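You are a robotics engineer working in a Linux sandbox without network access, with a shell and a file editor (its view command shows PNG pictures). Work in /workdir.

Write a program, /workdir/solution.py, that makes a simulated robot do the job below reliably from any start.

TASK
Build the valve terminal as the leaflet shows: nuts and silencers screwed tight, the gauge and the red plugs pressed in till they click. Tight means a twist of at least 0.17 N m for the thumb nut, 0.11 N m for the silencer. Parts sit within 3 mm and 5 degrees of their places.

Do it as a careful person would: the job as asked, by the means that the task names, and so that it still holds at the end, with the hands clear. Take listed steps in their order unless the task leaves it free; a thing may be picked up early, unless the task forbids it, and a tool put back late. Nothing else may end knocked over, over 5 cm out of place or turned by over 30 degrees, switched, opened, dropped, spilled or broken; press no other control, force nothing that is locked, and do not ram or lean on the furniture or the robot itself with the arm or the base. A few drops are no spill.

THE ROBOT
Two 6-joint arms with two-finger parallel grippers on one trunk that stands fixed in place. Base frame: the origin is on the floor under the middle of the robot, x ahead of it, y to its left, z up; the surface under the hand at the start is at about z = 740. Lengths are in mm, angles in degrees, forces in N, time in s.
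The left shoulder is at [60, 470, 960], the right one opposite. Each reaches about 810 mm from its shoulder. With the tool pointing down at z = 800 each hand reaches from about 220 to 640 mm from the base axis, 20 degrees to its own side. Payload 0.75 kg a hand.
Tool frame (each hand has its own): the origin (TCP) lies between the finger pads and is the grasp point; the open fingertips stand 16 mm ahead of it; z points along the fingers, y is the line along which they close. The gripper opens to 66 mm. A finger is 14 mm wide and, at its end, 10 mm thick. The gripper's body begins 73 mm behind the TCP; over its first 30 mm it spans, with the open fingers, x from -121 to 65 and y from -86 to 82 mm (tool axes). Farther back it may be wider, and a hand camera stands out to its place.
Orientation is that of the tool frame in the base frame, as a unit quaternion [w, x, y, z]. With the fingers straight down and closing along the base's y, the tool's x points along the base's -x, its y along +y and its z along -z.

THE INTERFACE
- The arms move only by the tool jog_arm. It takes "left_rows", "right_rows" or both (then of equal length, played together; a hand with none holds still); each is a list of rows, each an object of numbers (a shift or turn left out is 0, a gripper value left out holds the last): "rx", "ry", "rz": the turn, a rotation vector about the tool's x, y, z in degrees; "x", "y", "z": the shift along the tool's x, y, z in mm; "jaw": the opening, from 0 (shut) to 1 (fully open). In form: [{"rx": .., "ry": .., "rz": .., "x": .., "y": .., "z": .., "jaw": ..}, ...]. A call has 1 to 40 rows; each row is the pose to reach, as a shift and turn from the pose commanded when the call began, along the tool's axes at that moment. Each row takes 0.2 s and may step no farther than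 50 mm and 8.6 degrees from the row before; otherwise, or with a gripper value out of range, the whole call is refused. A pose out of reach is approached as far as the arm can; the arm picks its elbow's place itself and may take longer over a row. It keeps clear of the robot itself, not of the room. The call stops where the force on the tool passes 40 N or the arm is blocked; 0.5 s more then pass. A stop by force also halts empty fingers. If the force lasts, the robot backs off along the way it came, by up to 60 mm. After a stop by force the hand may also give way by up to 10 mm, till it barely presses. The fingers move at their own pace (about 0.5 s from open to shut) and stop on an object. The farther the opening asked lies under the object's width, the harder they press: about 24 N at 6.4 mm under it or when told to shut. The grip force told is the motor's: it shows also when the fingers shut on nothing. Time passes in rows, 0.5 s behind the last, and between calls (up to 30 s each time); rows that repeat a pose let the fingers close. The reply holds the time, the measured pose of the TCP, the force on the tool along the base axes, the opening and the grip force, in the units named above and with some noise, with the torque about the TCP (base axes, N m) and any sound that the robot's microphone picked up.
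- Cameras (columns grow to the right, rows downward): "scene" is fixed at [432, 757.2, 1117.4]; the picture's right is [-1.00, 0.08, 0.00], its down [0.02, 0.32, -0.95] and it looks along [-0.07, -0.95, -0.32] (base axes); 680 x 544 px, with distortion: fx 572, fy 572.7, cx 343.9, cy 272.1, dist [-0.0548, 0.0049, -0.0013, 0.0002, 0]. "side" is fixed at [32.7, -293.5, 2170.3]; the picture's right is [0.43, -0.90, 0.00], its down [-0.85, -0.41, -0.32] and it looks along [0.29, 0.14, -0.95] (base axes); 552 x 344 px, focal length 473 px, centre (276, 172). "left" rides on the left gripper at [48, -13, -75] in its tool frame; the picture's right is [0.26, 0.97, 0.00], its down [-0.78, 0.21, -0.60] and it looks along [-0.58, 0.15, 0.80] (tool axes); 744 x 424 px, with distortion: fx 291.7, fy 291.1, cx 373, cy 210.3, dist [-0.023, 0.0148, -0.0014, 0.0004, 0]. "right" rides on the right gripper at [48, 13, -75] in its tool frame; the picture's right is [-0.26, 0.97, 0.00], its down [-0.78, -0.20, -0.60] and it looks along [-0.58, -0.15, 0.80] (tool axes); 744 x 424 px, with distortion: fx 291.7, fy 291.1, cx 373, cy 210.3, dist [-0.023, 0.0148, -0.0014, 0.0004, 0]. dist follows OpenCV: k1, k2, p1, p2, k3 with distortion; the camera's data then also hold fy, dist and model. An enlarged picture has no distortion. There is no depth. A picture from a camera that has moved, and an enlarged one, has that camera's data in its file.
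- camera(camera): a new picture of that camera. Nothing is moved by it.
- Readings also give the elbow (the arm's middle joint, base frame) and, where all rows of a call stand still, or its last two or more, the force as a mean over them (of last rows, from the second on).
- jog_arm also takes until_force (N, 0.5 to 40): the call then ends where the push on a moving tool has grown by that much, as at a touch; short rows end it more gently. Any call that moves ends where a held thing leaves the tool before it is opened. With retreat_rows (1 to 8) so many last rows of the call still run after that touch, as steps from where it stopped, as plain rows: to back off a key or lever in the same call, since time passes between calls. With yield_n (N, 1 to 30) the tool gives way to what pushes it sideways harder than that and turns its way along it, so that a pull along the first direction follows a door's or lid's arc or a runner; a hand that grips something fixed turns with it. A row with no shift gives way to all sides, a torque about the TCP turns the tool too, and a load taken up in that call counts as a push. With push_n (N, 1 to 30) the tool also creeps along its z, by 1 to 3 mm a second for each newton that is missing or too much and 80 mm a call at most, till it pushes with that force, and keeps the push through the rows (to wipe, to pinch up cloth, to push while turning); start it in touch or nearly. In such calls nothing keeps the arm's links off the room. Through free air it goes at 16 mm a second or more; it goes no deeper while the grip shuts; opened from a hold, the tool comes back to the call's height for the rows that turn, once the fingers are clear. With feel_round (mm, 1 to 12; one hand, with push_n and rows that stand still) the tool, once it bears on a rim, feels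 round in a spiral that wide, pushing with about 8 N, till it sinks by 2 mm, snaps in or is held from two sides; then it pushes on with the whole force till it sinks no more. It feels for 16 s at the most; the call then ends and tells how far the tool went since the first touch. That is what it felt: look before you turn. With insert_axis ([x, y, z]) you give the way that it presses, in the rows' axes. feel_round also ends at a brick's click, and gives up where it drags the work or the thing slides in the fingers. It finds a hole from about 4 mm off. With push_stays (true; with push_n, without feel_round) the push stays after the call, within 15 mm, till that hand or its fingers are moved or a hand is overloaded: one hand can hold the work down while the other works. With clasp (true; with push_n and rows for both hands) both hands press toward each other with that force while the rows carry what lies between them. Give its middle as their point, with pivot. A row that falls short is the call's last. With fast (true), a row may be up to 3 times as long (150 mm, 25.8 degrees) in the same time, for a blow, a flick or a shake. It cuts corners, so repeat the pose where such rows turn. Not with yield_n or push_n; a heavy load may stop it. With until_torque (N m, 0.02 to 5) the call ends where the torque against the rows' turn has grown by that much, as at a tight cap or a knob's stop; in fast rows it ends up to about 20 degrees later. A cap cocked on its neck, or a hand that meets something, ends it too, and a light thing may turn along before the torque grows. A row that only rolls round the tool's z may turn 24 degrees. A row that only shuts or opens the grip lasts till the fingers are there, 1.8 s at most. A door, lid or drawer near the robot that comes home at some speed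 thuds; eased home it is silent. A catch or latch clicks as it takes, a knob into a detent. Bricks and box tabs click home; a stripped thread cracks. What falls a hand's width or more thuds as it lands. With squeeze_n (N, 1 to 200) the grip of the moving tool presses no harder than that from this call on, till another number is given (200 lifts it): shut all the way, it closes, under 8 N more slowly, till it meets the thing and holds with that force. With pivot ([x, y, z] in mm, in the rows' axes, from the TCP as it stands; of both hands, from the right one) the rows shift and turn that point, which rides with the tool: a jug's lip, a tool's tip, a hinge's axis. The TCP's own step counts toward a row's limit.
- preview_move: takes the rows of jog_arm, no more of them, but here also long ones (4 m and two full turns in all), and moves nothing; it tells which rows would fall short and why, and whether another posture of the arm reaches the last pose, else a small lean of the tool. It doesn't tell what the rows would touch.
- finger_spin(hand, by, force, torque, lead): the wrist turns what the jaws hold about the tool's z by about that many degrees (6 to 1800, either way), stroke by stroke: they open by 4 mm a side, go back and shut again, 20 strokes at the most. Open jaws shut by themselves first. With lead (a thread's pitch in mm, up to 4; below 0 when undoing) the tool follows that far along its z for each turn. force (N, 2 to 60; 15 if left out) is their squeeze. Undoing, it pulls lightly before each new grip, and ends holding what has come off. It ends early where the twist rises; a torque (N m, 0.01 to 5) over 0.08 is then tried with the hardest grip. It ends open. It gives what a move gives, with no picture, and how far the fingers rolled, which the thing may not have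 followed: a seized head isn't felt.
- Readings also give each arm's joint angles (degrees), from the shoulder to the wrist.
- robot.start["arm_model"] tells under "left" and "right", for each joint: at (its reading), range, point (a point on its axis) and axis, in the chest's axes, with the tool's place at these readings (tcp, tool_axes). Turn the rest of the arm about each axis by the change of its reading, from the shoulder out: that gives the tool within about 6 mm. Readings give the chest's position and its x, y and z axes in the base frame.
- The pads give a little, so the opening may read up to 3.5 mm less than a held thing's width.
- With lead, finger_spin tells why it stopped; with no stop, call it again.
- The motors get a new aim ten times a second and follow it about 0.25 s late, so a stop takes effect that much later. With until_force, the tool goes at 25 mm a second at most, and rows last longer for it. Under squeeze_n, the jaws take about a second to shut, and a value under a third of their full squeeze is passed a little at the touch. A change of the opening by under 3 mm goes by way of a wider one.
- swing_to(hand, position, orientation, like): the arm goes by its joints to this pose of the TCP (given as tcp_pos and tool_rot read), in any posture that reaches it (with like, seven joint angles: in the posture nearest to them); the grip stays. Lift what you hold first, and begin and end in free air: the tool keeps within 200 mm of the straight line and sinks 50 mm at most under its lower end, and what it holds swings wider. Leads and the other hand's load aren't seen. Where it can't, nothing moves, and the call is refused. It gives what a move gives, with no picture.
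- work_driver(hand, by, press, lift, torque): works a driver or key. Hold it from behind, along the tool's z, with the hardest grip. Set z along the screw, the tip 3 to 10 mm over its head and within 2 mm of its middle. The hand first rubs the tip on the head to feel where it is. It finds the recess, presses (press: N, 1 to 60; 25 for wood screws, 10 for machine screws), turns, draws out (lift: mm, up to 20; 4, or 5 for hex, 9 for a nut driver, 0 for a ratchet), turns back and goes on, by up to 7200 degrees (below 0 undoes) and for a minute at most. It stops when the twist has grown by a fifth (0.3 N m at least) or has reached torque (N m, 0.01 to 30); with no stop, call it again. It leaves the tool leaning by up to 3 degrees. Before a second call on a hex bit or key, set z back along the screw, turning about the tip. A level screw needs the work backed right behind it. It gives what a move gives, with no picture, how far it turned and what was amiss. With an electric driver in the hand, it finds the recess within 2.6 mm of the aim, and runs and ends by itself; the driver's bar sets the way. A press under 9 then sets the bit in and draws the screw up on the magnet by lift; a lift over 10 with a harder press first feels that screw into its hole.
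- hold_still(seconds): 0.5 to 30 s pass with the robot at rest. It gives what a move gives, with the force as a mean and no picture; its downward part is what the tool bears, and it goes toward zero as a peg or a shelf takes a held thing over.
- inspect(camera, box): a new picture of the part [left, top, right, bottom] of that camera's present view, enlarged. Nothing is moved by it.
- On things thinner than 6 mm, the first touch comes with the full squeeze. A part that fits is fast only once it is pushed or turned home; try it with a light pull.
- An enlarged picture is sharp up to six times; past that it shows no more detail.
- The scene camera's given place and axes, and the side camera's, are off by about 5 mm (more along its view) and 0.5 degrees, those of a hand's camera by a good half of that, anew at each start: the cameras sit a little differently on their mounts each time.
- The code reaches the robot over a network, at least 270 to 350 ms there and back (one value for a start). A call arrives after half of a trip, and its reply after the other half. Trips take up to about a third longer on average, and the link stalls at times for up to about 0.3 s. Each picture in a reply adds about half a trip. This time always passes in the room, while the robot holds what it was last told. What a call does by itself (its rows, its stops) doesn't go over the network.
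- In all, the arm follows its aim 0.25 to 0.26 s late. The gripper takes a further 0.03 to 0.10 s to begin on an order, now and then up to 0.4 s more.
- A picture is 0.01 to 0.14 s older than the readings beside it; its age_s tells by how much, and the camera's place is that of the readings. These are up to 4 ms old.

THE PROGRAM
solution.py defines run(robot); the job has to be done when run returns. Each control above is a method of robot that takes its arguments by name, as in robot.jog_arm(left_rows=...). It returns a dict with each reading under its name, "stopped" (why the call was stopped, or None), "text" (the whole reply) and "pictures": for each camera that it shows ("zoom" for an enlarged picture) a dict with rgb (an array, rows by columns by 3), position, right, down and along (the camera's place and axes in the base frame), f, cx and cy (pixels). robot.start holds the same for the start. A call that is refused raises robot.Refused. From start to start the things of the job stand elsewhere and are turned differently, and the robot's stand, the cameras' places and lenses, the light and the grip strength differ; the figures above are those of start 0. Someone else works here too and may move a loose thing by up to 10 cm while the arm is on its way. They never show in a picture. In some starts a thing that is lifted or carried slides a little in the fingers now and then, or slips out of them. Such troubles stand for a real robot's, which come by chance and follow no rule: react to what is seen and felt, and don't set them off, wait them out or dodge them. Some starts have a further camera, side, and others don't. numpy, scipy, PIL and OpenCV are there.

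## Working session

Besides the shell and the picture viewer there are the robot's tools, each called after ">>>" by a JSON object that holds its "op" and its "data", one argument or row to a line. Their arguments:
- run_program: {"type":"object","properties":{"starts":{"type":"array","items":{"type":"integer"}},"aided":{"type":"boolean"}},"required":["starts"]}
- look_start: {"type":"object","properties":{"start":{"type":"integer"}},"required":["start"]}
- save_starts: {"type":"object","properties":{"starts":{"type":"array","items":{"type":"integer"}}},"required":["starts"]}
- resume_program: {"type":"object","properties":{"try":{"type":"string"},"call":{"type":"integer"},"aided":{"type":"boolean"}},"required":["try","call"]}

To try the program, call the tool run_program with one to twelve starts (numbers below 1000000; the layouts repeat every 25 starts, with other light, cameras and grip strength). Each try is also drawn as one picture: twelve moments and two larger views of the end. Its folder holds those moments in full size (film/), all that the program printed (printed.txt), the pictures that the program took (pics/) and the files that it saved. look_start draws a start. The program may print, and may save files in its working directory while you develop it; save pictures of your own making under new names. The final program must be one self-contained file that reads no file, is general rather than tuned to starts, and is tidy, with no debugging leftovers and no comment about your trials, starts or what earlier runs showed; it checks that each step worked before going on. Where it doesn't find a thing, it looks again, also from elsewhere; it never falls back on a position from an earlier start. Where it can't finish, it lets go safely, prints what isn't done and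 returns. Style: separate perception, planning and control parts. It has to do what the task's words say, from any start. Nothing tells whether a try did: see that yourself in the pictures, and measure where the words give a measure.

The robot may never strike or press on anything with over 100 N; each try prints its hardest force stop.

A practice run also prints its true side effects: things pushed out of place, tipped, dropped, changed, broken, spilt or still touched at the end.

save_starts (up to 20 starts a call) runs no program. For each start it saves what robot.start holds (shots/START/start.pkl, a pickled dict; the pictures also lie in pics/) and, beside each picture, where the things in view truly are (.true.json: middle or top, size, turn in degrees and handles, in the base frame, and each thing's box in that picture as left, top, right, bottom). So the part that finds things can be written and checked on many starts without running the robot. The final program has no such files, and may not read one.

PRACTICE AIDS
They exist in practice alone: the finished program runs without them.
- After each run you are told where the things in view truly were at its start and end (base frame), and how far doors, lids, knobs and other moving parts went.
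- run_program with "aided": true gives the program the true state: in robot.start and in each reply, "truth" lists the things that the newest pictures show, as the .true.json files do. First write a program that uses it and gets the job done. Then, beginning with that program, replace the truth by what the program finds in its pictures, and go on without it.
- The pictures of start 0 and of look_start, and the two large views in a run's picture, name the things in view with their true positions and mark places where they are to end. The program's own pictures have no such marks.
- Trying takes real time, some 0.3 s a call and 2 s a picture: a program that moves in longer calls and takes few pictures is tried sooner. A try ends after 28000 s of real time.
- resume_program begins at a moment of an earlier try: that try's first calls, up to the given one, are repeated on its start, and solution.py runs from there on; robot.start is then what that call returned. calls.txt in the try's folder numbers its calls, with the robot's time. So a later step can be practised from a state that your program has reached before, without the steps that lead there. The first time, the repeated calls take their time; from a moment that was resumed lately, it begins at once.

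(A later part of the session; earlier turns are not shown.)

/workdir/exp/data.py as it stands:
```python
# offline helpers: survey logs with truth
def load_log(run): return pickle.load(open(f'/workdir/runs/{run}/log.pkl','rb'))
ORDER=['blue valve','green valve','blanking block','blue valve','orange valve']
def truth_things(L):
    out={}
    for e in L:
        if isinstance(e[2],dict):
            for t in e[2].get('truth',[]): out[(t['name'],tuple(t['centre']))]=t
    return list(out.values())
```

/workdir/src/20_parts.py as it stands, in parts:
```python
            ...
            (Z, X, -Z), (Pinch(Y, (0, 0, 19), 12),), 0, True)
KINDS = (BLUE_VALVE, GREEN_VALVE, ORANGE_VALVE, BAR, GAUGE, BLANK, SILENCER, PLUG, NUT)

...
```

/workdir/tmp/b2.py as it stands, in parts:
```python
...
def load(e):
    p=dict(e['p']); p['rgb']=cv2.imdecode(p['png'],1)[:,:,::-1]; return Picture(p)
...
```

```bash
cd /workdir && cat src/40_kin.py src/42_calibration.py src/44_world.py src/60_arm.py
```

```text
# ======================================================================================
# Planning: the arms' kinematics
# ======================================================================================

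UPPER_ARM = (59.55, 300.0)
FOREARM = 300.0
WRIST_TO_TCP = 199.6


def about(axis, angle):
    c, s = np.cos(np.radians(angle)), np.sin(np.radians(angle))
    if axis == "z":
        return np.array([[c, -s, 0], [s, c, 0], [0, 0, 1]])
    return np.array([[c, 0, s], [0, 1, 0], [-s, 0, c]])


class Linkage:
    """The nominal arm. Joints: waist, shoulder, elbow, forearm roll, wrist pitch, wrist roll."""

    def __init__(self, hand, start):
        model = start["arm_model"][hand]
        self.shoulder = np.array(model["point"][1]) + np.round(start["chest position"])
        self.sense = np.array([1, 1, 1, 1, 1, 1]) if hand == "right" else np.array([-1, 1, 1, -1, 1, -1])
        self.low, self.high = np.delete(np.array(model["range"]), 2, axis=0).T

    def points(self, joints):
        """The elbow, the wrist and the tool's pose."""
        q = joints * self.sense
        upper = about("z", q[0]) @ about("y", q[1])
        elbow = self.shoulder + upper @ [UPPER_ARM[0], 0, UPPER_ARM[1]]
        fore = upper @ about("y", q[2])
        wrist = elbow + FOREARM * fore[:, 2]
        tool = fore @ about("z", q[3]) @ about("y", q[4]) @ about("z", q[5])
        return elbow, wrist, pose(wrist + WRIST_TO_TCP * tool[:, 2], tool)

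    def twists(self, joints):
        """How one degree of each joint moves the tool: six columns of twists in the base frame."""
        q = joints * self.sense
        elbow, wrist, tool = self.points(joints)
        level = about("z", q[0])[:, 1]
        fore = about("z", q[0]) @ about("y", q[1] + q[2]) @ about("z", q[3])
        axes = np.array([Z, level, level, fore[:, 2], fore[:, 1], tool[:3, 2]]) * self.sense[:, None]
        places = np.array([self.shoulder, self.shoulder, elbow, wrist, wrist, wrist])
        return np.c_[np.radians(np.cross(places, axes)), axes].T

    def forward(self, joints):
        return self.points(joints)[2]

    def backward(self, tool, near=None):
        """Joint angles for a pose of the tool, elbow up and wrist bent down; None when it is too far."""
        reach = tool[:3, 3] - WRIST_TO_TCP * tool[:3, 2] - self.shoulder
        upper, offset = np.hypot(*UPPER_ARM), np.arctan2(*UPPER_ARM)
        cosine = (reach @ reach - upper ** 2 - FOREARM ** 2) / (2 * upper * FOREARM)
        if abs(cosine) > 1:
            return None
        bend = np.arccos(cosine)
        lean = np.arctan2(np.hypot(*reach[:2]), reach[2]) - np.arctan2(FOREARM * np.sin(bend), upper + FOREARM * cosine)
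        arm = np.degrees([np.arctan2(reach[1], reach[0]), lean - offset, bend + offset])
        rest = (about("z", arm[0]) @ about("y", arm[1] + arm[2])).T @ tool[:3, :3]
        wrist = np.degrees([np.arctan2(rest[1, 2], rest[0, 2]), np.arccos(np.clip(rest[2, 2], -1, 1)),
                            np.arctan2(rest[2, 1], -rest[2, 0])])
        joints = np.r_[arm, wrist] * self.sense
        return joints if near is None else near + wrap(joints - near)


# ======================================================================================
# Perception: where the hands and their cameras truly are
# ======================================================================================

HANDS = ("left", "right")


def read_pose(reply, hand):
    w, x, y, z = reply[hand + "_tool_rot"]
    return pose(reply[hand + "_tcp_pos"], Rotation.from_quat([x, y, z, w]).as_matrix())


class Calibration:
    """Each joint's offset, each camera's shift on its mount and the manifold's pose, from sightings of the manifold."""

    ARM_DOUBT = (1.5, 1.5, 2.0, 4.0, 4.0, 4.0, 2.5, 2.5, 2.5, 0.3, 0.3, 0.3)
    MANIFOLD_DOUBT = (100.0, 100.0, 1.0, 0.1, 0.1, 20.0)
    MISFIT = spread(0.3, 0.3, 0.3, 0.12, 0.12, 0.1)

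    def __init__(self, start):
        self.linkages = {hand: Linkage(hand, start) for hand in HANDS}
        self.nominal_mounts = {hand: inverse(read_pose(start, hand)) @ Picture(start["pictures"][hand]).frame
                               for hand in HANDS}
        self.prior = spread(*(2 * self.ARM_DOUBT + self.MANIFOLD_DOUBT))
        self.covariance = self.prior
        self.values = np.zeros(30)
        self.first_fix = None
        self.sightings = []

    def offsets(self, hand):
        return self.values[12 * HANDS.index(hand):][:6]

    def mount(self, hand):
        return self.nominal_mounts[hand] @ twist_pose(self.values[12 * HANDS.index(hand) + 6:][:6])

    def tool(self, hand, joints):
        return self.linkages[hand].forward(joints + self.offsets(hand))

    def camera(self, hand, joints):
        return self.tool(hand, joints) @ self.mount(hand)

    def joints_of_picture(self, hand, picture, near):
        return self.linkages[hand].backward(picture.frame @ inverse(self.nominal_mounts[hand]), near)

    def knows(self, hand):
        return sum(sighting[0] == hand for sighting in self.sightings)

    @property
    def station(self):
        return self.first_fix @ twist_pose(self.values[24:])

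    def _predict(self, hand, joints):
        """The manifold's pose in the camera's frame, and how each value moves it in its own frame."""
        seen = inverse(self.camera(hand, joints)) @ self.station
        jacobian = np.zeros((6, 30))
        first = 12 * HANDS.index(hand)
        twists = self.linkages[hand].twists(joints + self.offsets(hand))
        jacobian[:, first:first + 6] = -adjoint(inverse(self.station)) @ twists
        jacobian[:, first + 6:first + 12] = -adjoint(inverse(seen))
        jacobian[:, 24:] = np.eye(6)
        return seen, jacobian

    def expect(self, hand, joints):
        """The manifold's pose in the camera's frame, with its covariance."""
        seen, jacobian = self._predict(hand, joints)
        return seen, jacobian @ self.covariance @ jacobian.T + 4 * self.MISFIT

    def learn(self, hand, joints, fit):
        if self.first_fix is None:
            placed = self.camera(hand, joints) @ fit.frame
            self.first_fix = pose([*placed[:2, 3], TABLE_TOP + MANIFOLD_HEIGHT], about("z", heading(placed[:, 0])))
        weight = np.linalg.inv(np.linalg.inv(fit.information + 1e-6 * np.eye(6)) + self.MISFIT)
        self.sightings.append((hand, joints, fit.frame, weight))
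        for _ in range(4):
            information = np.linalg.inv(self.prior)
            pull = -information @ self.values
            for hand, joints, frame, weight in self.sightings:
                seen, jacobian = self._predict(hand, joints)
                miss = pose_twist(inverse(seen) @ frame)
                if len(self.sightings) > 8:
                    weight = weight / (1 + miss @ weight @ miss / 30)
                information += jacobian.T @ weight @ jacobian
                pull += jacobian.T @ weight @ miss
            self.covariance = np.linalg.inv(information)
            step = self.covariance @ pull
            self.values = self.values + step
            if np.abs(step).max() < 0.2:
                break


def onto_level(picture, camera, pixels, height):
    """Where the rays through the pixels meet the level plane at that height."""
    rays = picture.rays(np.asarray(pixels, float)) @ camera[:3, :3].T
    return camera[:3, 3] + rays * ((height - camera[2, 3]) / np.minimum(rays[..., 2:], -1e-3))


def find_port_grid(picture, camera):
    """The manifold's pose in the camera's frame, from the two rows of blue ports; None when they don't show."""
    red, green, blue = np.moveaxis(picture.rgb.astype(np.float32) + 8, 2, 0)
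    mask = (blue > 1.4 * red) & (blue > 1.12 * green) & (blue > 60)
    stats = cv2.connectedComponentsWithStats(mask.astype(np.uint8))[2][1:]
    whole = picture.shows(stats[:, :2], 1) & picture.shows(stats[:, :2] + stats[:, 2:4], 1)
    stats = stats[whole & (stats[:, 4] > 15) & (stats[:, 4] < 2500)]
    pixels = stats[:, :2] + (stats[:, 2:4] - 1) / 2
    top = TABLE_TOP + MANIFOLD_HEIGHT
    spots = onto_level(picture, camera, pixels, top + PORT_TOP) @ [1, 1j, 0]
    ports = grid(PORTS, VALVE_PLACES, [PORT_TOP - 0.5])
    gaskets = grid((-12, 4, 20), VALVE_PLACES, [0])[None] + 6 * Y
    pattern = (ports - ports[0]) @ [1, 1j, 0]
    lens = np.array([[picture.f, 0, picture.centre[0]], [0, picture.f, picture.centre[1]], [0, 0, 1]])
    best, darkest = None, 0.9
    for first, last in itertools.permutations(spots, 2):
        scale = (last - first) / pattern[4]
        misses = np.abs((first + scale * pattern)[:, None] - spots)
        met = misses.min(1) < 6
        if not 0.7 < abs(scale) < 1.4 or met.sum() < 9:
            continue
        guess = inverse(camera) @ pose((first.real, first.imag, top)) @ yawed(np.angle(scale, True)) @ pose(-ports[0])
        vector, shift = cv2.solvePnPRefineLM(ports[met], pixels[misses.argmin(1)[met]], lens, None,
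                                             cv2.Rodrigues(guess[:3, :3])[0], guess[:3, 3:].copy())
        frame = pose(shift[:, 0], cv2.Rodrigues(vector)[0])
        brightness = np.mean(picture.colours_at(picture.project(apply(frame, gaskets)), 1)[..., 0])
        beside = np.mean(picture.colours_at(picture.project(apply(frame, gaskets + 8 * Y)), 0.5)[..., 0])
        if brightness / beside < darkest:
            best, darkest = frame, brightness / beside
    return best


# ======================================================================================
# Perception: what is known of the table
# ======================================================================================

@dataclass(eq=False)
class Part:
    kind: Kind
    frame: np.ndarray


class World:
    """The station, the leaflet, the loose parts and the steps whose parts are in their seats."""

    def __init__(self, calibration):
        self.calibration = calibration
        self.leaflet = None
        self.loose = []
        self.seated = []

    @property
    def station(self):
        return self.calibration.station

    def fixtures(self):
        return ([Body(MANIFOLD, self.station), Body(BENCH, self.station)]
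                + [Body(step.kind.shape, self.station @ step.seat) for step in self.seated])

    def bodies(self, without=None):
        leaflet = [] if self.leaflet is None else [Body(LEAFLET, self.leaflet)]
        return self.fixtures() + leaflet + [Body(part.kind.shape, part.frame) for part in self.loose if part is not without]

    def wanted(self, kind):
        """How many parts of this kind should still lie about."""
        return sum(step.kind is kind and all(step is not done for done in self.seated) for step in STEPS)

    def levels_under(self, eye, ray):
        """The heights of the level faces on which a thing may rest that is seen along the ray."""
        levels = []
        for solid in MANIFOLD.solids[:2] + BENCH.solids[::-1]:
            level = apply(self.station, solid.top[0])[2]
            point = apply(inverse(self.station), eye + ray * (level + 12 - eye[2]) / ray[2])[:2]
            inside = min(np.min(point - solid.top[0, :2]), np.min(solid.top[2, :2] - point))
            levels += [level] * bool(inside > -3)
            if inside > 15:
                break
        return levels

    def view(self, picture, camera, fingers):
        view = View(picture, camera)
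        view.add(Body(fingers.shape, camera @ fingers.frame), colours_known=False)
        for body in self.fixtures():
            view.add(body)
        return view

    def take_stock(self, views):
        """Finds the leaflet and all loose parts anew."""
        found = find_leaflet(views, self.station)
        self.leaflet = self.leaflet if found is None else found
        if self.leaflet is not None:
            for view in views:
                view.add(Body(LEAFLET, self.leaflet), colours_known=False)
        self.loose = [Part(kind, frame) for kind in KINDS if self.wanted(kind)
                      for frame in find_parts(views, kind, self.wanted(kind), self.levels_under)]


# ======================================================================================
# Control: one arm, whose joints rest short of their aim by their friction
# ======================================================================================

class Blocked(Exception):
    """A move was stopped short."""


def quaternion(rotation):
    x, y, z, w = Rotation.from_matrix(rotation).as_quat()
    return [float(w), float(x), float(y), float(z)]


class Arm:
    """`aim` is what the joints were last told, `joints` what they read, and `tool` is where the hand truly is."""

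    RUN_UP = np.array([0.4, 0.7, 0.8, 0.8, 0.8, 0.8])

    def __init__(self, robot, hand, calibration):
        self.robot, self.hand, self.calibration = robot, hand, calibration
        self.linkage = calibration.linkages[hand]
        self._read(robot.start)
        self.aim = self.joints
        self.way = np.ones(6)
        self.lag_rising = np.array([-0.15, 0.0, -0.45, -0.25, -0.25, -0.25])
        self.lag_falling = np.array([0.15, 2.3, 0.85, 0.25, 0.25, 0.25])

    def _read(self, reply):
        self.reply = reply
        coarse = np.delete(reply[self.hand + "_joint angles"], 2)
        fine = self.linkage.backward(read_pose(reply, self.hand), coarse)
        self.joints = coarse if fine is None or np.abs(fine - coarse).max() > 1 else fine
        self.opening = reply[self.hand + "_gripper_width"]

    @property
    def tool(self):
        return self.calibration.tool(self.hand, self.joints)

    def joints_for(self, tool):
        joints = self.linkage.backward(tool)
        if joints is None:
            raise Blocked("out of reach")
        return joints - self.calibration.offsets(self.hand)

    def _lag(self, way):
        return np.where(way > 0, self.lag_rising, self.lag_falling)

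    def play(self, aims, jaw=None, **options):
        """Sends joint aims as rows, with more rows between those that lie far apart."""
        steps, last = [], self.aim
        for aim in aims:
            change = pose_twist(inverse(self.linkage.forward(last)) @ self.linkage.forward(aim))
            count = int(max(np.linalg.norm(change[:3]) / 42, np.linalg.norm(change[3:]) / 7.5,
                            np.abs(aim - last).max() / 8)) + 1
            steps += list(np.linspace(last, aim, count + 1)[1:])
            last = aim
        for first in range(0, len(steps), 40):
            back = inverse(self.linkage.forward(self.aim))
            rows = [dict(zip(("x", "y", "z", "rx", "ry", "rz"), pose_twist(back @ self.linkage.forward(aim)).tolist()))
                    for aim in steps[first:first + 40]]
            if jaw is not None:
                rows[0]["jaw"] = float(np.clip(jaw / FULL_OPENING, 0, 1))
            self._read(self.robot.jog_arm(**{self.hand + "_rows": rows}, **options))
            self.aim = steps[first:first + 40][-1]
            if self.reply["stopped"]:
                self.aim = self.joints
                raise Blocked(self.reply["stopped"])

    def swing(self, joints):
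        """Goes to these joint angles by the robot's own means, which also makes the aim known for sure."""
        tool = self.linkage.forward(joints)
        self._read(self.robot.swing_to(hand=self.hand, position=tool[:3, 3].tolist(),
                                       orientation=quaternion(tool[:3, :3]), like=np.insert(joints, 2, 0).tolist()))
        self.aim = joints

    def follow(self, path, jaw=None, rest=1):
        """Follows joint angles, each joint's aim leading it by its lag."""
        aims, turning_point = [], self.joints
        for joints in path:
            self.way = np.where((joints - turning_point) * self.way < -0.15, -self.way, self.way)
            turning_point = np.where((joints - turning_point) * self.way > 0, joints, turning_point)
            aims.append(joints - self._lag(self.way))
        self.play(aims + aims[-1:] * rest, jaw)

    def line(self, tool, step=8.0):
        """Joint angles along the straight way to a pose."""
        begin = self.tool
        change = pose_twist(inverse(begin) @ tool)
        count = int(max(np.linalg.norm(change[:3]) / step, np.linalg.norm(change[3:]) / 5)) + 1
        return [self.joints_for(begin @ twist_pose(change * share)) for share in np.linspace(0, 1, count + 1)[1:]]

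    def jacobian(self, tip):
        """How one degree of each joint shifts the tip (a point in the tool's frame) and turns the tool."""
        twists = self.linkage.twists(self.joints + self.calibration.offsets(self.hand))
        return adjoint(pose(-apply(self.tool, tip))) @ twists

    def _learn_lag(self, way):
        self.way, lag = way, self.joints - self.aim
        self.lag_rising = np.where(way > 0, lag, self.lag_rising)
        self.lag_falling = np.where(way < 0, lag, self.lag_falling)

    def arrive(self, tool, tip):
        """Comes to the pose with a short run-up that leaves all joints ready to go on downward.

        Waist and forearm are left ready for opposite sides, so that `steer` can go either way."""
        goal = self.joints_for(tool)
        way = np.where(self.joints_for(moved(tool, -10 * Z)) - goal < -0.05, -1.0, 1.0)
        shifts = self.jacobian(tip)[:3]
        way[:3] = -way[3] * np.sign(shifts[:, 0] @ shifts[:, 3]), 1, 1
        self.swing(goal - way * self.RUN_UP - self._lag(-way))
        self.swing(goal - self._lag(way))
        self._learn_lag(way)
        note("arrive", apply(self.tool, tip) - apply(tool, tip), self.joints - goal, self.joints - self.aim)

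    def step_toward(self, tool, tip, lever):
        """The step toward a near pose in which no joint turns back. An error of yaw counts as at `lever` mm."""
        now = self.tool
        wanted = np.r_[apply(tool, tip) - apply(now, tip), turn_vector(tool[:3, :3] @ now[:3, :3].T)]
        weights = np.array([1, 1, 0.4, 0.5, 0.5, np.radians(max(lever, 15))])
        return nnls(weights[:, None] * self.jacobian(tip) * self.way, weights * wanted)[0] * self.way

    def steer(self, tool, tip, lever=0.0):
        self.swing(self.aim + self.step_toward(tool, tip, lever))
        note("steer", apply(self.tool, tip) - apply(tool, tip), turn_vector(self.tool[:3, :3] @ tool[:3, :3].T))

    def grip(self, opening, **options):
        self.play([self.aim] * 2, opening, **options)

    def picture(self):
        """A new picture, and the joint angles at which it was taken."""
        picture = Picture(self.robot.camera(camera=self.hand)["pictures"][self.hand])
        joints = self.calibration.joints_of_picture(self.hand, picture, self.joints)
        if joints is not None and np.abs(joints - self.joints).max() < 1:
            self.joints = joints
        return picture

    def close_up(self, picture, points):
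        """An enlarged picture of points given in the camera's frame."""
        pixels = picture.project(points)
        size = picture.size * np.clip(np.max(np.ptp(pixels, axis=0) / picture.size), 1 / 6, 1)
        corner = np.clip((pixels.min(0) + pixels.max(0) - size) / 2, 0, picture.size - size)
        box = np.r_[corner, corner + size].round().astype(int).tolist()
        return Picture(self.robot.inspect(camera=self.hand, box=box)["pictures"]["zoom"])
```

```bash
cd /workdir && cat exp/x0.py exp/dev.py tmp/det.py mk; cat exp/x2.py exp/x3.py exp/x4.py exp/x6.py
```

```text
DOWN = np.diag([-1., 1, -1])
def hand_pose(p, yaw=0, tilt=0): return pose(p, about('z', yaw) @ about('y', -tilt) @ DOWN)
def view_pose(C, hand, target, dist, yaw, tilt, v=100):
    T = hand_pose([0, 0, 0], yaw, tilt); cam = T @ C.mount(hand)
    ray = cam[:3, :3] @ unit(np.array([0, (v - 210) / 291, 1]))
    return moved(T, np.array(target) - dist * ray - cam[:3, 3])
def transit(A, T, jaw=None):
    q = A.joints_for(T); n = int(np.abs(q - A.joints).max() / 7) + 2
    s = np.linspace(0, 1, n + 1)[1:]
    A.follow([A.joints + (q - A.joints) * x for x in s], jaw, rest=2)
def fingers_body(A): return Body(Shape(finger_solids(A.opening)), inverse(A.calibration.mount(A.hand)))
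def look_manifold(A, P=None, more=[], placed=[], extra=[]):
    C = A.calibration; P = P or A.picture(); cam = C.camera(A.hand, A.joints)
    if not any(s[0] == A.hand for s in C.sightings):
        guess = find_port_grid(P, cam); prior, slack = spread(4, 4, 8, 5, 8, 2), 5
        if guess is None: note('no grid'); return None
    else:
        guess, prior = C.expect(A.hand, A.joints); slack = 2 * np.sqrt(prior[0, 0] + prior[1, 1])
    others = [fingers_body(A), Body(TABLE, guess @ pose([0, 0, -36]))] + [Body(s, guess @ f) for s, f in placed] + extra
    F = fit_shape([P] + more, MANIFOLD, guess, prior, others, cam[2, :3], slack)
    note('manifold', A.hand, F.support, F.samples, pose_twist(inverse(guess) @ F.frame))
    if F.support < 0.6: return None
    C.learn(A.hand, A.joints, F)
    return C.camera(A.hand, A.joints) @ F.frame
def park(A): transit(A, hand_pose([330, 420 if A.hand == 'left' else -420, 1030]))
def setup(robot, hands=('right', 'left')):
    C = Calibration(robot.start); arms = {h: Arm(robot, h, C) for h in HANDS}
    for h in HANDS:
        A = arms[h]; A.swing(A.joints_for(hand_pose([330, 420 if h == 'left' else -420, 1030])))
    for h in hands:
        A = arms[h]; sg = 1 if h == 'right' else -1
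        for dist, yaw, tilt, v in ((300, 20, 0, 90), (240, 70, 10, 110), (230, -30, -10, 90), (230, 45, 30, 110), (200, 110, 0, 130)):
            M = C.manifold[:3, 3] + [-30, 0, 0] if C.first_fix is not None else [360, -90, 780]
            for extra in range(0, 40, 5):
                T = view_pose(C, h, M, dist, yaw * sg, tilt, v)
                to = heading(np.array(M) - A.linkage.shoulder)
                T = pose(M) @ turned(about('z', to) @ [0, -extra, 0]) @ pose(-np.array(M)) @ T
                q = A.linkage.backward(T)
                if q is not None and q[2] > 35 and q[4] > 15: break
            transit(A, T, 66); look_manifold(A)
        park(A)
    note('cal', C.values.reshape(5, 6), np.sqrt(np.diag(C.covariance)).reshape(5, 6), pose_twist(C.manifold))
    return C, arms
def draw(pic, bodies, others=[], up=np.array([0, -0.6, -0.8]), scale=1):
    im = cv2.resize(pic.rgb[:, :, ::-1], None, fx=scale, fy=scale, interpolation=cv2.INTER_CUBIC).copy()
    for i, b in enumerate(bodies):
        s = sample_edges(pic, b, bodies[:i] + bodies[i + 1:] + others, up, 3, 1)
        for p, c in zip(s.pixels, s.contrast):
            q = np.round((p + .5) * scale - .5).astype(int); im[q[1], q[0]] = (0, 255, 255) if np.linalg.norm(c) > 10 else (255, 0, 255)
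    return im
def save(tag, pic, bodies, others=[]): cv2.imwrite('v%03d_%s.png' % (CLOCK[0], tag), draw(pic, bodies, others))
def look_part(A, name, frame):
    C = A.calibration; S = SHAPES[name]; P = A.picture(); cam = C.camera(A.hand, A.joints); g = inverse(cam) @ frame
    Zm = A.close_up(P, apply(g, S.middle + (S.corners - S.middle) * (1 + 12 / S.radius)))
    others = [fingers_body(A), Body(TABLE, inverse(cam) @ pose([0, 0, TABLE_TOP]))]
    F = fit_shape([Zm], S, g, spread(5, 5, 1.5, .4, .4, 3), others, cam[2, :3], 10)
    note('part', name, F.support, F.samples, pose_twist(inverse(g) @ F.frame)); save('part', Zm, [Body(S, F.frame)], others)
    return cam @ F.frame
def look_held(A, name, held, manifold=False, placed=[]):
    C = A.calibration; S = SHAPES[name]; P = A.picture(); cam = C.camera(A.hand, A.joints); g = inverse(C.mount(A.hand)) @ held
    Zm = A.close_up(P, apply(g, S.middle + (S.corners - S.middle) * (1 + 15 / S.radius)))
    others = [fingers_body(A), Body(TABLE, inverse(cam) @ pose([0, 0, TABLE_TOP]))]
    Ad = adjoint(inverse(held)); L = None
    if manifold:
        L = look_manifold(A, P, [Zm], placed, [Body(S, g)]); cam = C.camera(A.hand, A.joints); g = inverse(C.mount(A.hand)) @ held
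    M = Body(MANIFOLD, inverse(cam) @ (C.manifold if L is None else L))
    F = fit_shape([Zm, P], S, g, Ad @ spread(1.5, .7, .5, .7, 1.5, 1.5) @ Ad.T, others + [M], cam[2, :3], 3)
    new = C.mount(A.hand) @ F.frame
    note('held', name, F.support, F.samples, pose_twist(inverse(g) @ F.frame), 'in tool', new[:3, 3], new[:3, 2], 'sd', np.sqrt(np.diag(np.linalg.inv(F.information + np.linalg.inv(Ad @ spread(1.5, .7, .5, .7, 1.5, 1.5) @ Ad.T)))))
    save('held', Zm, [Body(S, F.frame), M], others)
    return new, L
def rise(A):
    if A.tool[2, 3] < 885: A.follow(A.line(moved(A.tool, (890 - A.tool[2, 3]) * Z), 15))
def pick(A, name, frame, z, yaw, width, tilt=0, dx=0, dy=0):
    def grasp(fr): return hand_pose(apply(fr, [dx, dy, z]), yaw if np.isscalar(yaw) else heading(fr[:, 0]) + yaw[0], tilt)
    rise(A); T = grasp(frame); transit(A, moved(T @ pose([0, 0, -50]), 70 * Z), 66); A.follow(A.line(T @ pose([0, 0, -60])))
    frame = look_part(A, name, frame); T = grasp(frame)
    A.follow(A.line(moved(T, 45 * Z)), min(66, width + 24)); A.arrive(moved(T, 30 * Z), [0, 0, 0])
    for h in (18, 8, 3, 0): A.steer(moved(T, h * Z), [0, 0, 0], 30)
    pass; note('at grasp', A.tool[:3, 3] - T[:3, 3])
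    A.grip(0); held = inverse(A.tool) @ frame
    note('gripped', A.opening, A.reply[A.hand + '_finger_force'], held[:3, 3])
    A.follow(A.line(moved(A.tool, 50 * Z), 6)); note('lifted', A.opening)
    return held
def state(A, tag, held, goal):
    note(tag, pose_twist(inverse(goal) @ A.tool @ held), 'F', A.reply[A.hand + '_force'], A.reply[A.hand + '_wrist_torque'], 'w', A.opening, 'lag', A.joints - A.aim)
def hover(A, name, held, seat, height, placed=[], off=(0, 0, 0)):
    C = A.calibration
    T = moved(C.manifold @ seat @ inverse(held), (height + 8) * Z)
    rise(A); transit(A, moved(T, (890 - T[2, 3]) * Z)); A.follow(A.line(T))
    held, L = look_held(A, name, held, True, placed)
    if L is None: L = C.manifold
    return held, L @ seat
def builtin(A, rows=3, **kw):
    A._read(A.robot.jog_arm(**{A.hand + '_rows': [{}] * rows}, **kw))
def leave(A, opening):
    A._read(A.robot.jog_arm(**{A.hand + '_rows': [{'jaw': opening / 66}] * 5 + [{'z': -8. * k} for k in range(1, 9)]}))
    A.swing(A.joints_for(moved(A.tool, 15 * Z)))
STIFF = np.array([1.5, 4.6, 4.0, 0.25, 0.65, 0.25])
def push_aims(A, force):
    J = A.linkage.twists(A.joints + A.calibration.offsets(A.hand)); p = A.tool[:3, 3]
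    down = -(J[:3] + np.radians(np.cross(J[3:].T, p)).T)[2] * 180 / np.pi / 1000
    return down * force / STIFF
def lower(A, T, force, step=2.5):
    path = A.line(T, step); aims = [q - A._lag(A.way) for q in path]
    extra = push_aims(A, force)
    A.play(aims + [aims[-1] + extra * s for s in (.33, .66, 1, 1)])
def relax(A): A.play([A.joints - (A.lag_rising + A.lag_falling) / 2] * 2)
def roll(A, by, step=22, jaw=None, extra=0, rest=1, **kw):
    n = int(np.ceil(abs(by) / step)); rows = [{'rz': by * (k + 1) / n} for k in range(n)]; rows += rows[-1:] * rest
    A._read(A.robot.jog_arm(**{A.hand + '_rows': rows}, **kw)); A.aim = A.aim + np.r_[0, 0, 0, 0, 0, by * A.linkage.sense[5]]
    if A.reply['stopped']: A.aim = A.joints


# ---- development only ----
import pickle, time, traceback
np.set_printoptions(precision=2, suppress=True, linewidth=200)
NOTES = []
CLOCK = [0, 0.0]
def note(*a):
    import io
    s = io.StringIO(); print('[%d %.0f]' % tuple(CLOCK), *[round(x, 2) if isinstance(x, float) else x for x in a], file=s); NOTES.append(s.getvalue())
def pack(reply):
    r = dict(reply)
    if r.get('pictures'):
        r['pictures'] = {k: {**{a: b for a, b in p.items() if a != 'rgb'}, 'png': cv2.imencode('.png', np.ascontiguousarray(p['rgb'][:, :, ::-1]))[1]} for k, p in r['pictures'].items()}
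    return r
def unpack(reply):
    r = dict(reply)
    if r.get('pictures'):
        r['pictures'] = {k: {**p, 'rgb': cv2.imdecode(p['png'], 1)[:, :, ::-1]} for k, p in r['pictures'].items()}
    return r
class EndOfLog(BaseException): pass
class Recorder:
    """Logs calls; the first `upto` calls are answered from an old log."""
    def __init__(s, robot, old=None, upto=0):
        s.robot, s.old, s.upto = robot, old, upto
        s.start = unpack(old[0][2]) if old else robot.start
        s.Refused = robot.Refused if robot else ValueError
        s.log = [('start', {}, pack(s.start))]
    def __getattr__(s, name):
        def call(**kw):
            n = len(s.log); CLOCK[0] = n
            if n <= s.upto:
                if n >= len(s.old): raise EndOfLog()
                if s.old[n][0] != name: note('REPLAY DIFFERS', n, name, s.old[n][0]); raise EndOfLog()
                s.log.append(s.old[n]); r = s.old[n][2]
                if isinstance(r, str): raise s.Refused(r)
                r = unpack(r)
            else:
                if s.robot is None: raise EndOfLog()
                try: r = getattr(s.robot, name)(**kw)
                except s.Refused as e:
                    s.log.append((name, kw, str(e))); note('REFUSED', name, e); raise
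                s.log.append((name, kw, pack(r)))
            if 'time' in r: CLOCK[1] = r['time']
            extra = [l for l in r.get('text', '').split('\n') if l and not l.startswith(('time', 'left_', 'right_', 'chest', 'left joints allow', 'right joints allow', 'truth'))]
            if extra and name not in ('camera', 'inspect'): note('TEXT', name, ' | '.join(extra)[:400])
            return r
        return call
REPLAY = None
def dev_run(robot, job):
    old, upto = (pickle.load(open('/workdir/runs/%s/log.pkl' % REPLAY[0], 'rb')), REPLAY[1]) if REPLAY else (None, 0)
    rec = Recorder(robot, old, upto)
    try: job(rec)
    except EndOfLog: pass
    except Exception: note(traceback.format_exc()); print(traceback.format_exc()[-600:])
    finally:
        if robot is not None:
            pickle.dump(rec.log, open('log.pkl', 'wb')); open('notes.txt', 'w').write(''.join(NOTES))
    return rec
import glob,sys
exec(''.join(open(f).read() for f in sorted(glob.glob('src/[1-4]*.py')))+open('exp/dev.py').read()+open('exp/data.py').read())
NAMES={'clamp bar':BAR,'thumb nut':NUT,'silencer':SILENCER,'blanking plug':PLUG,'pressure gauge':GAUGE}
def pics(L):
    for k,e in enumerate(L):
        if e[0]=='camera':
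            h=e[1]['camera']; P=Picture(unpack(e[2])['pictures'][h]); P.balance(P.mat_colour()); yield k,h,P
def calib(L):
    C=Calibration(unpack(L[0][2])); sup=[]
    for k,h,P in pics(L):
        if k>24: break
        q=C.joints_of_picture(h,P,np.zeros(6)); cam=C.camera(h,q)
        if not C.knows(h):
            g=find_port_grid(P,cam); prior,slack=spread(4,4,8,5,8,2),5
            if g is None: sup.append(0); continue
        else: g,prior=C.expect(h,q); slack=2*np.sqrt(prior[0,0]+prior[1,1])
        for rep in range(2):
            F=fit_shape([P],MANIFOLD,g,prior,[Body(Shape(finger_solids(66)),inverse(C.mount(h))),Body(BENCH,g)],cam[2,:3],slack)
            if F.support>.75 and C.knows(h): break
            g=F.frame; slack=3
        sup.append(round(F.support,2))
        if F.support>.75: C.learn(h,q,F)
    return C,sup
def overlay(v,bodies):
    im=v.picture.rgb[:,:,::-1].copy()
    for b in bodies:
        s=sample_edges(v.picture,Body(b.shape,inverse(v.camera)@b.frame),[],v.camera[2,:3],2,1)
        for p in s.pixels: im[int(round(p[1])),int(round(p[0]))]=(255,0,255)
    return im
for run in sys.argv[1:]:
    L=load_log(run); C,sup=calib(L); W=World(C); t0=time.time(); NOTES.clear()
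    views=[W.view(P,C.camera(h,C.joints_of_picture(h,P,np.zeros(6))),Body(Shape(finger_solids(66)),inverse(C.mount(h)))) for k,h,P in pics(L) if k>24 and not 35<k<40 or len(L)<40 and k>14]
    t1=time.time(); W.take_stock(views); t2=time.time()
    out=[]; worst=[0,0]
    for i,t in enumerate(L[0][2]['truth'][:13]):
        kind=[BLUE_VALVE,GREEN_VALVE,BLANK,BLUE_VALVE,ORANGE_VALVE][i] if i<5 else NAMES[t['name']]
        c=[(np.linalg.norm(apply(p.frame,kind.shape.middle)-t['centre']),p) for p in W.loose if p.kind is kind]
        if not c: out.append('MISSING '+kind.name); continue
        d,p=min(c,key=lambda a:a[0]); tilt=angle_between(p.frame[:3,2],Z); dy=0 if kind.is_round else wrap(heading(p.frame[:,0])-t['yaw']-90)
        if kind is BAR: dy=wrap(2*dy)/2
        if d>7 or abs(dy)>8 or abs(tilt-t['tilt'])>10: out.append(f'{kind.name} d={d:.0f} dyaw={dy:.0f} tilt={tilt:.0f}')
        else: worst=[max(worst[0],d),max(worst[1],abs(dy))]
    lf=[t for t in truth_things(L) if t['name']=='leaflet'][0]
    q=[float(n.split()[-1]) for n in NOTES if 'match' in n]
    print(run,'minsup',min(sup),'t %.0f %.0f'%(t1-t0,t2-t1),'worst',np.round(worst,1),'leaf',np.round(W.leaflet[:2,3]-lf['centre'][:2]),round(wrap(heading(W.leaflet[:,0])-lf['yaw']-90)),'q',np.sort(q)[:3],out,flush=True)
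    if len(sys.argv)==2:
        print(''.join(NOTES)); from tools_m import montage
        cv2.imwrite('tmp/a.png',montage([overlay(views[i],W.bodies()) for i in (1,2,7)]+[cv2.cvtColor(np.where(views[2].background<0,60,views[2].background*2.8).astype(np.uint8),cv2.COLOR_GRAY2BGR)],2,900,['']*4))
#!/bin/bash
# mk exp/x1.py ... : builds a development solution.py
cd /workdir; cat src/[1-6]*.py exp/dev.py "$@" > solution.py; python3 -m py_compile solution.py
def job(robot):
    C, arms = setup(robot)
    A = arms['right']
    for name, at, z, w, seat, height in (('silencer', (462, -319), 24, 20, (12, -140, -7.6), 10),
                                         ('gauge', (464, -177), 30, 36, (-27, -180, -8), 10), ('thumb nut', (491, -255), 19, 24, (-10, -90, 40), 16), ('red plug', (290, -478), 28, 12, (-47, 0, 1.2), 11)):
        held = pick(A, name, pose([*at, 740]), z, 10, w)
        held, _ = look_held(A, name, held)
        held, goal = hover(A, name, held, pose(seat), height)
        builtin(A, push_n=12, feel_round=3); state(A, 'felt', held, goal)
        held, _ = look_held(A, name, held, True); state(A, 'seen', held, goal)
        if name in ('red plug', 'gauge'):
            pass
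        else:
            for k in range(2):
                A._read(robot.finger_spin(hand='right', by=1080, lead=1.0, torque=0.25)); state(A, 'spun', held, goal)
        look_held(A, name, held, True)
        leave(A, w + 16)
def run(robot): dev_run(robot, job)
REPLAY = ('010_start0', 42)
def job(robot):
    C, arms = setup(robot)
    A = arms['right']
    name, at, z, w, seat, height = ('silencer', (462, -319), 24, 20, (12, -140, -7.6), 10)
    held = pick(A, name, pose([*at, 740]), z, 10, w)
    held, _ = look_held(A, name, held)
    held, goal = hover(A, name, held, pose(seat), height)
    T = goal @ inverse(held)
    for off in ((2.5, 0), (-2, 0), (0, 2), (0, -2), (1.5, 1.5), (0, 0)):
        To = moved(T, [*off, 0])
        A.follow(A.line(moved(To, 14 * Z), 3)); A.arrive(moved(To, 9.5 * Z), held[:3, 3], 0.7, 3); state(A, 'hover', held, goal)
        lower(A, moved(To, 3 * Z), 2); state(A, 'lowered', held, goal)
    for k in range(9):
        roll(A, 150 if k == 0 else 300); state(A, 'rolled', held, goal)
        relax(A); A.grip(w + 8); state(A, 'opened', held, goal)
        roll(A, -300); A.grip(0); state(A, 'gripped', held, goal)
        A.play([A.joints - np.r_[0, A.lag_rising[1], 0.2, 0, 0, 0] + push_aims(A, 1.5)] * 2)
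        if abs(A.reply['right_wrist_torque'][2]) > 0.3: break
    relax(A); look_held(A, name, held, True)
    leave(A, w + 16)
def run(robot): dev_run(robot, job)
REPLAY = ('010_start0', 24)
def pecks(A, held, goal, offs, top, force):
    T = goal @ inverse(held); tip = held[:3, 3]
    for off in offs:
        To = moved(T, [*off, 0])
        A.arrive(moved(To, (top + 9) * Z), tip)
        for h in (6, 3.5, 2): A.steer(moved(To, (top + h) * Z), tip, 20)
        state(A, 'hover', held, goal)
        A.steer(moved(To, (top - 3.5) * Z), tip, 20); state(A, 'enter', held, goal)
        if (A.tool @ held)[2, 3] - goal[2, 3] < top - 1.7:
            A.swing(A.aim + A.step_toward(To, tip, 20) + push_aims(A, force)); state(A, 'lowered', held, goal)
        if off is not offs[-1]: A.follow(A.line(moved(A.tool, 14 * Z), 3))
def release(A, w):
    relax(A); A.grip(w); A.follow(A.line(moved(A.tool, 50 * Z), 4))
def job(robot):
    C, arms = setup(robot)
    A = arms['left']; placed = []
    for name, at, yaw, st, tilt, offs in (('blue valve', (353, 120), -93, 56, 12, ((0, 0), (1, 0), (0, 1), (-1, 0), (0, -1), (1.6, 0), (0, 1.6), (-1.6, 0), (0, -1.6), (0, 0))), ('orange valve', (286, 188), 116, 0, 20, ((0, 0), (0, .01), (0, .02), (0, .03)))):
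        held = pick(A, name, pose([*at, 740], about('z', yaw)), 30, [-90], 54, tilt)
        held, _ = look_held(A, name, held)
        held, goal = hover(A, name, held, pose([0, st, 0]), 10, placed)
        pecks(A, held, goal, offs, 7.5, 3)
        held, _ = look_held(A, name, held, True, placed); state(A, 'seen', held, goal)
        release(A, 62); placed.append((SHAPES[name], pose([0, st, 0])))
def run(robot): dev_run(robot, job)
VIEWS={'right':[((280,-480,1000),15,-8),((480,-480,1000),15,-8),((490,-250,1000),15,-5),((280,-220,1000),15,-12),((400,-350,1000),-20,22)],
   'left':[((280,170,1000),-15,-12),((480,220,1000),-15,-8),((400,60,1000),-15,10),((400,150,1000),-15,25)]}
def job(robot):
    C, arms = setup(robot)
    for h in VIEWS:
        A = arms[h]
        for p, yaw, tilt in VIEWS[h]:
            transit(A, hand_pose(p, yaw, tilt)); A.picture()
        if h == 'right':
            transit(A, hand_pose((480, -230, 960), 15, 5)); P = A.picture()
            lf = [t for e in robot.log if isinstance(e[2], dict) for t in e[2].get('truth', []) if 'leaf' in t['name'] or 'instr' in t['name']]
            if lf:
                F = pose([*lf[-1]['centre'][:2], 740], about('z', lf[-1]['yaw'] + 90 if lf[-1]['yaw'] < 0 else lf[-1]['yaw'] - 90))
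                transit(A, view_pose(C, h, apply(F, [-80, -100, 30]), 300, 15, 0, 280)); P = A.picture()
                A.close_up(P, apply(inverse(C.camera(h, A.joints)) @ F, [[-96, -210, 0], [-96, 0, 0], [-50, -210, 90], [-50, 0, 90]]))
        park(A)
def run(robot): dev_run(robot, job)
```

View /workdir/start0/pics/000_scene.png

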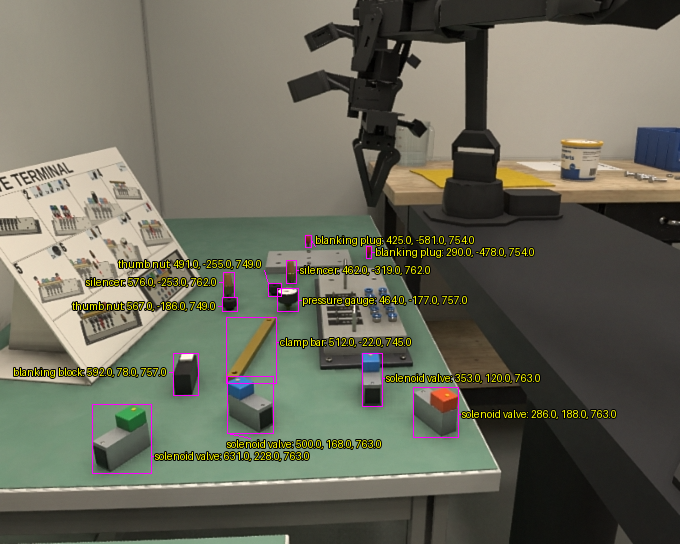

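```bash
cd /workdir && ./py - <<'E'
import pickle,numpy as np
L=pickle.load(open('tmp/lay.pkl','rb'))
print(L[0][0])
for k in (0,1,14):
    print(k)
    for t in L[k]: print('  ',t['name'],np.round(t.get('centre',[0])),t.get('size'),t.get('yaw'),t.get('tilt'))
E
```

```text
{'name': 'solenoid valve', 'centre': [500.0, 168.0, 763.0], 'size': [22.0, 54.0, 46.0], 'yaw': -135.0, 'tilt': 0, 'foot_top_z': [740.0, 786.0], 'box': [428, 159, 477, 210]}
0
   solenoid valve [500. 168. 763.] [22.0, 54.0, 46.0] -135.0 0
   solenoid valve [631. 228. 763.] [22.0, 54.0, 46.0] 145.0 0
   blanking block [592.  78. 757.] [22.0, 54.0, 34.0] -179.0 0
   solenoid valve [353. 120. 763.] [22.0, 54.0, 46.0] 177.0 0
   solenoid valve [286. 188. 763.] [22.0, 54.0, 46.0] 26.0 0
   clamp bar [512. -22. 745.] [204.0, 16.0, 10.0] -102.0 0
   thumb nut [ 567. -186.  749.] [25.0, 25.0, 19.0] -127.0 0
   silencer [ 462. -319.  762.] [20.0, 20.0, 45.0] -109.0 0
   blanking plug [ 425. -581.  754.] [12.0, 12.0, 27.0] -32.0 0
   thumb nut [ 491. -255.  749.] [25.0, 25.0, 19.0] -67.0 0
   silencer [ 576. -253.  762.] [20.0, 20.0, 45.0] -167.0 0
   blanking plug [ 290. -478.  754.] [12.0, 12.0, 27.0] -148.0 0
   pressure gauge [ 464. -177.  757.] [36.0, 36.0, 35.0] 143.0 0
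1
   solenoid valve [406. 170. 763.] [22.0, 54.0, 46.0] 66.0 0
   solenoid valve [516.   7. 763.] [22.0, 54.0, 46.0] -60.0 0
   blanking block [625. -11. 757.] [22.0, 54.0, 34.0] 170.0 0
   solenoid valve [593. 165. 763.] [22.0, 54.0, 46.0] -57.0 0
   solenoid valve [559. -96. 763.] [22.0, 54.0, 46.0] -161.0 0
   clamp bar [669. 211. 745.] [204.0, 16.0, 10.0] 78.0 0
   thumb nut [302. -99. 749.] [25.0, 25.0, 19.0] -121.0 0
   silencer [ 506. -249.  762.] [20.0, 20.0, 45.0] 16.0 0
   blanking plug [503. -71. 754.] [12.0, 12.0, 27.0] 71.0 0
   thumb nut [ 348. -342.  749.] [25.0, 25.0, 19.0] -75.0 0
   silencer [ 371. -435.  762.] [20.0, 20.0, 45.0] 120.0 0
   blanking plug [ 524. -295.  754.] [12.0, 12.0, 27.0] 133.0 0
   pressure gauge [ 550. -463.  757.] [36.0, 36.0, 35.0] 124.0 0
   light sensor [604. 502. 770.] [20.0, 29.0, 43.0] -90.0 0
   reflector [659. 502. 773.] [30.0, 11.0, 49.0] -90.0 0
   side guide [687. 576. 749.] [280.0, 16.0, 18.0] 0.0 0
14
   solenoid valve [450. 174. 763.] [22.0, 54.0, 46.0] -87.0 0
   solenoid valve [737. 171. 763.] [22.0, 54.0, 46.0] 58.0 0
   blanking block [468. 240. 757.] [22.0, 54.0, 34.0] 133.0 0
   solenoid valve [376. 221. 763.] [22.0, 54.0, 46.0] -20.0 0
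   solenoid valve [622.  26. 763.] [22.0, 54.0, 46.0] 113.0 0
   clamp bar [553. -52. 745.] [204.0, 16.0, 10.0] 94.0 0
   thumb nut [577. 199. 749.] [25.0, 25.0, 19.0] -22.0 0
   silencer [ 512. -274.  762.] [20.0, 20.0, 45.0] -114.0 0
   blanking plug [ 366. -478.  754.] [12.0, 12.0, 27.0] 180.0 0
   thumb nut [ 330. -331.  749.] [25.0, 25.0, 19.0] 107.0 0
   silencer [ 344. -418.  762.] [20.0, 20.0, 45.0] 165.0 0
   blanking plug [ 387. -515.  754.] [12.0, 12.0, 27.0] 165.0 0
   pressure gauge [ 599. -272.  757.] [36.0, 36.0, 35.0] 35.0 0
```

```bash
cd /workdir && cat py && sed -i 's/KINDS = (BLUE_VALVE, GREEN_VALVE, ORANGE_VALVE, BAR, GAUGE, BLANK, SILENCER, PLUG, NUT)/KINDS = (BLUE_VALVE, GREEN_VALVE, ORANGE_VALVE, BAR, BLANK, GAUGE, SILENCER, PLUG, NUT)/' src/20_parts.py && ./py -m cProfile -o tmp/prof.out tmp/det.py 017_start27 | cut -c1-200 && ./py -c "
import pstats; pstats.Stats('tmp/prof.out').sort_stats('tottime').print_stats(14)" | cut -c1-150
```

```text
#!/bin/bash
cd /workdir; PYTHONPATH=$PYTHONPATH:/workdir exec python3 "$@"
017_start27 minsup 0.83 t 3 36 worst [3.3 3. ] leaf [3. 2.] 0 q [0.56 0.59 0.6 ] []
[0 0] leaflet [794.15 -40.57 740.32] 0.56 0.75
[0 0] match blue valve [536.2   72.71 762.16] [0. 0. 1.] -145.0 3787.8 0.61 0.6
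[0 0] match blue valve [475.84 287.82 762.16] [0. 0. 1.] 120.0 2743.91 0.6 0.59
[0 0] match green valve [504.34 142.78 762.16] [0. 0. 1.] 90.0 3410.04 0.6 0.56
[0 0] match orange valve [337.25 223.06 762.16] [0. 0. 1.] -70.0 1378.16 0.78 0.78
[0 0] match clamp bar [640.61  59.22 744.51] [0. 0. 1.] 175.5 7955.0 0.86 0.85
[0 0] match blanking block [658.32 217.74 756.19] [0. 0. 1.] 115.0 5031.59 0.82 0.81
[0 0] match gauge [ 335.51 -322.45  756.91] [0. 0. 1.] 0.0 986.47 0.8 0.81
[0 0] match silencer [ 640.   -184.04  761.99] [0. 0. 1.] 0.0 1349.45 0.84 0.82
[0 0] match silencer [557.26 -92.26 761.99] [0. 0. 1.] 0.0 1045.3 0.85 0.84
[0 0] match red plug [ 456.79 -460.57  745.51] [1. 0. 0.] 77.5 640.84 0.88 0.85
[0 0] match red plug [ 510.48 -481.07  752.99] [0. 0. 1.] 0.0 481.39 0.77 0.73
[0 0] match thumb nut [507.42 -47.01 748.66] [0. 0. 1.] 0.0 1436.4 0.82 0.82
[0 0] match thumb nut [ 544.73 -193.8   748.66] [0. 0. 1.] 0.0 1392.7 0.8 0.8

Mon Dec 21 12:44:57 2026    tmp/prof.out

         4239136 function calls (4222829 primitive calls) in 45.989 seconds

   Ordered by: internal time
   List reduced from 2666 to 14 due to restriction <14>

   ncalls  tottime  percall  cumtime  percall filename:lineno(function)
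     9534    8.399    0.001   14.152    0.001 <string>:172(cast)
   120153    4.363    0.000    4.363    0.000 {method 'reduce' of 'numpy.ufunc' objects}
     9686    2.822    0.000   13.116    0.001 <string>:660(_look_up)
    10197    2.592    0.000    2.592    0.000 <string>:399(project)
    31678    2.484    0.000    2.510    0.000 <string>:47(apply)
     9218    2.309    0.000   15.386    0.002 <string>:669(evidence)
     9567    2.092    0.000    2.092    0.000 {built-in method numpy._core._multiarray_umath.c_einsum}
      431    1.714    0.004   33.938    0.079 <string>:705(best_match)
     9218    1.206    0.000   16.762    0.002 <string>:685(surface_points)
     9789    0.993    0.000    2.891    0.000 <string>:407(shows)
    18987    0.585    0.000    1.153    0.000 <string>:648(background)
    47686    0.552    0.000    1.674    0.000 <string>:75(unit)
```

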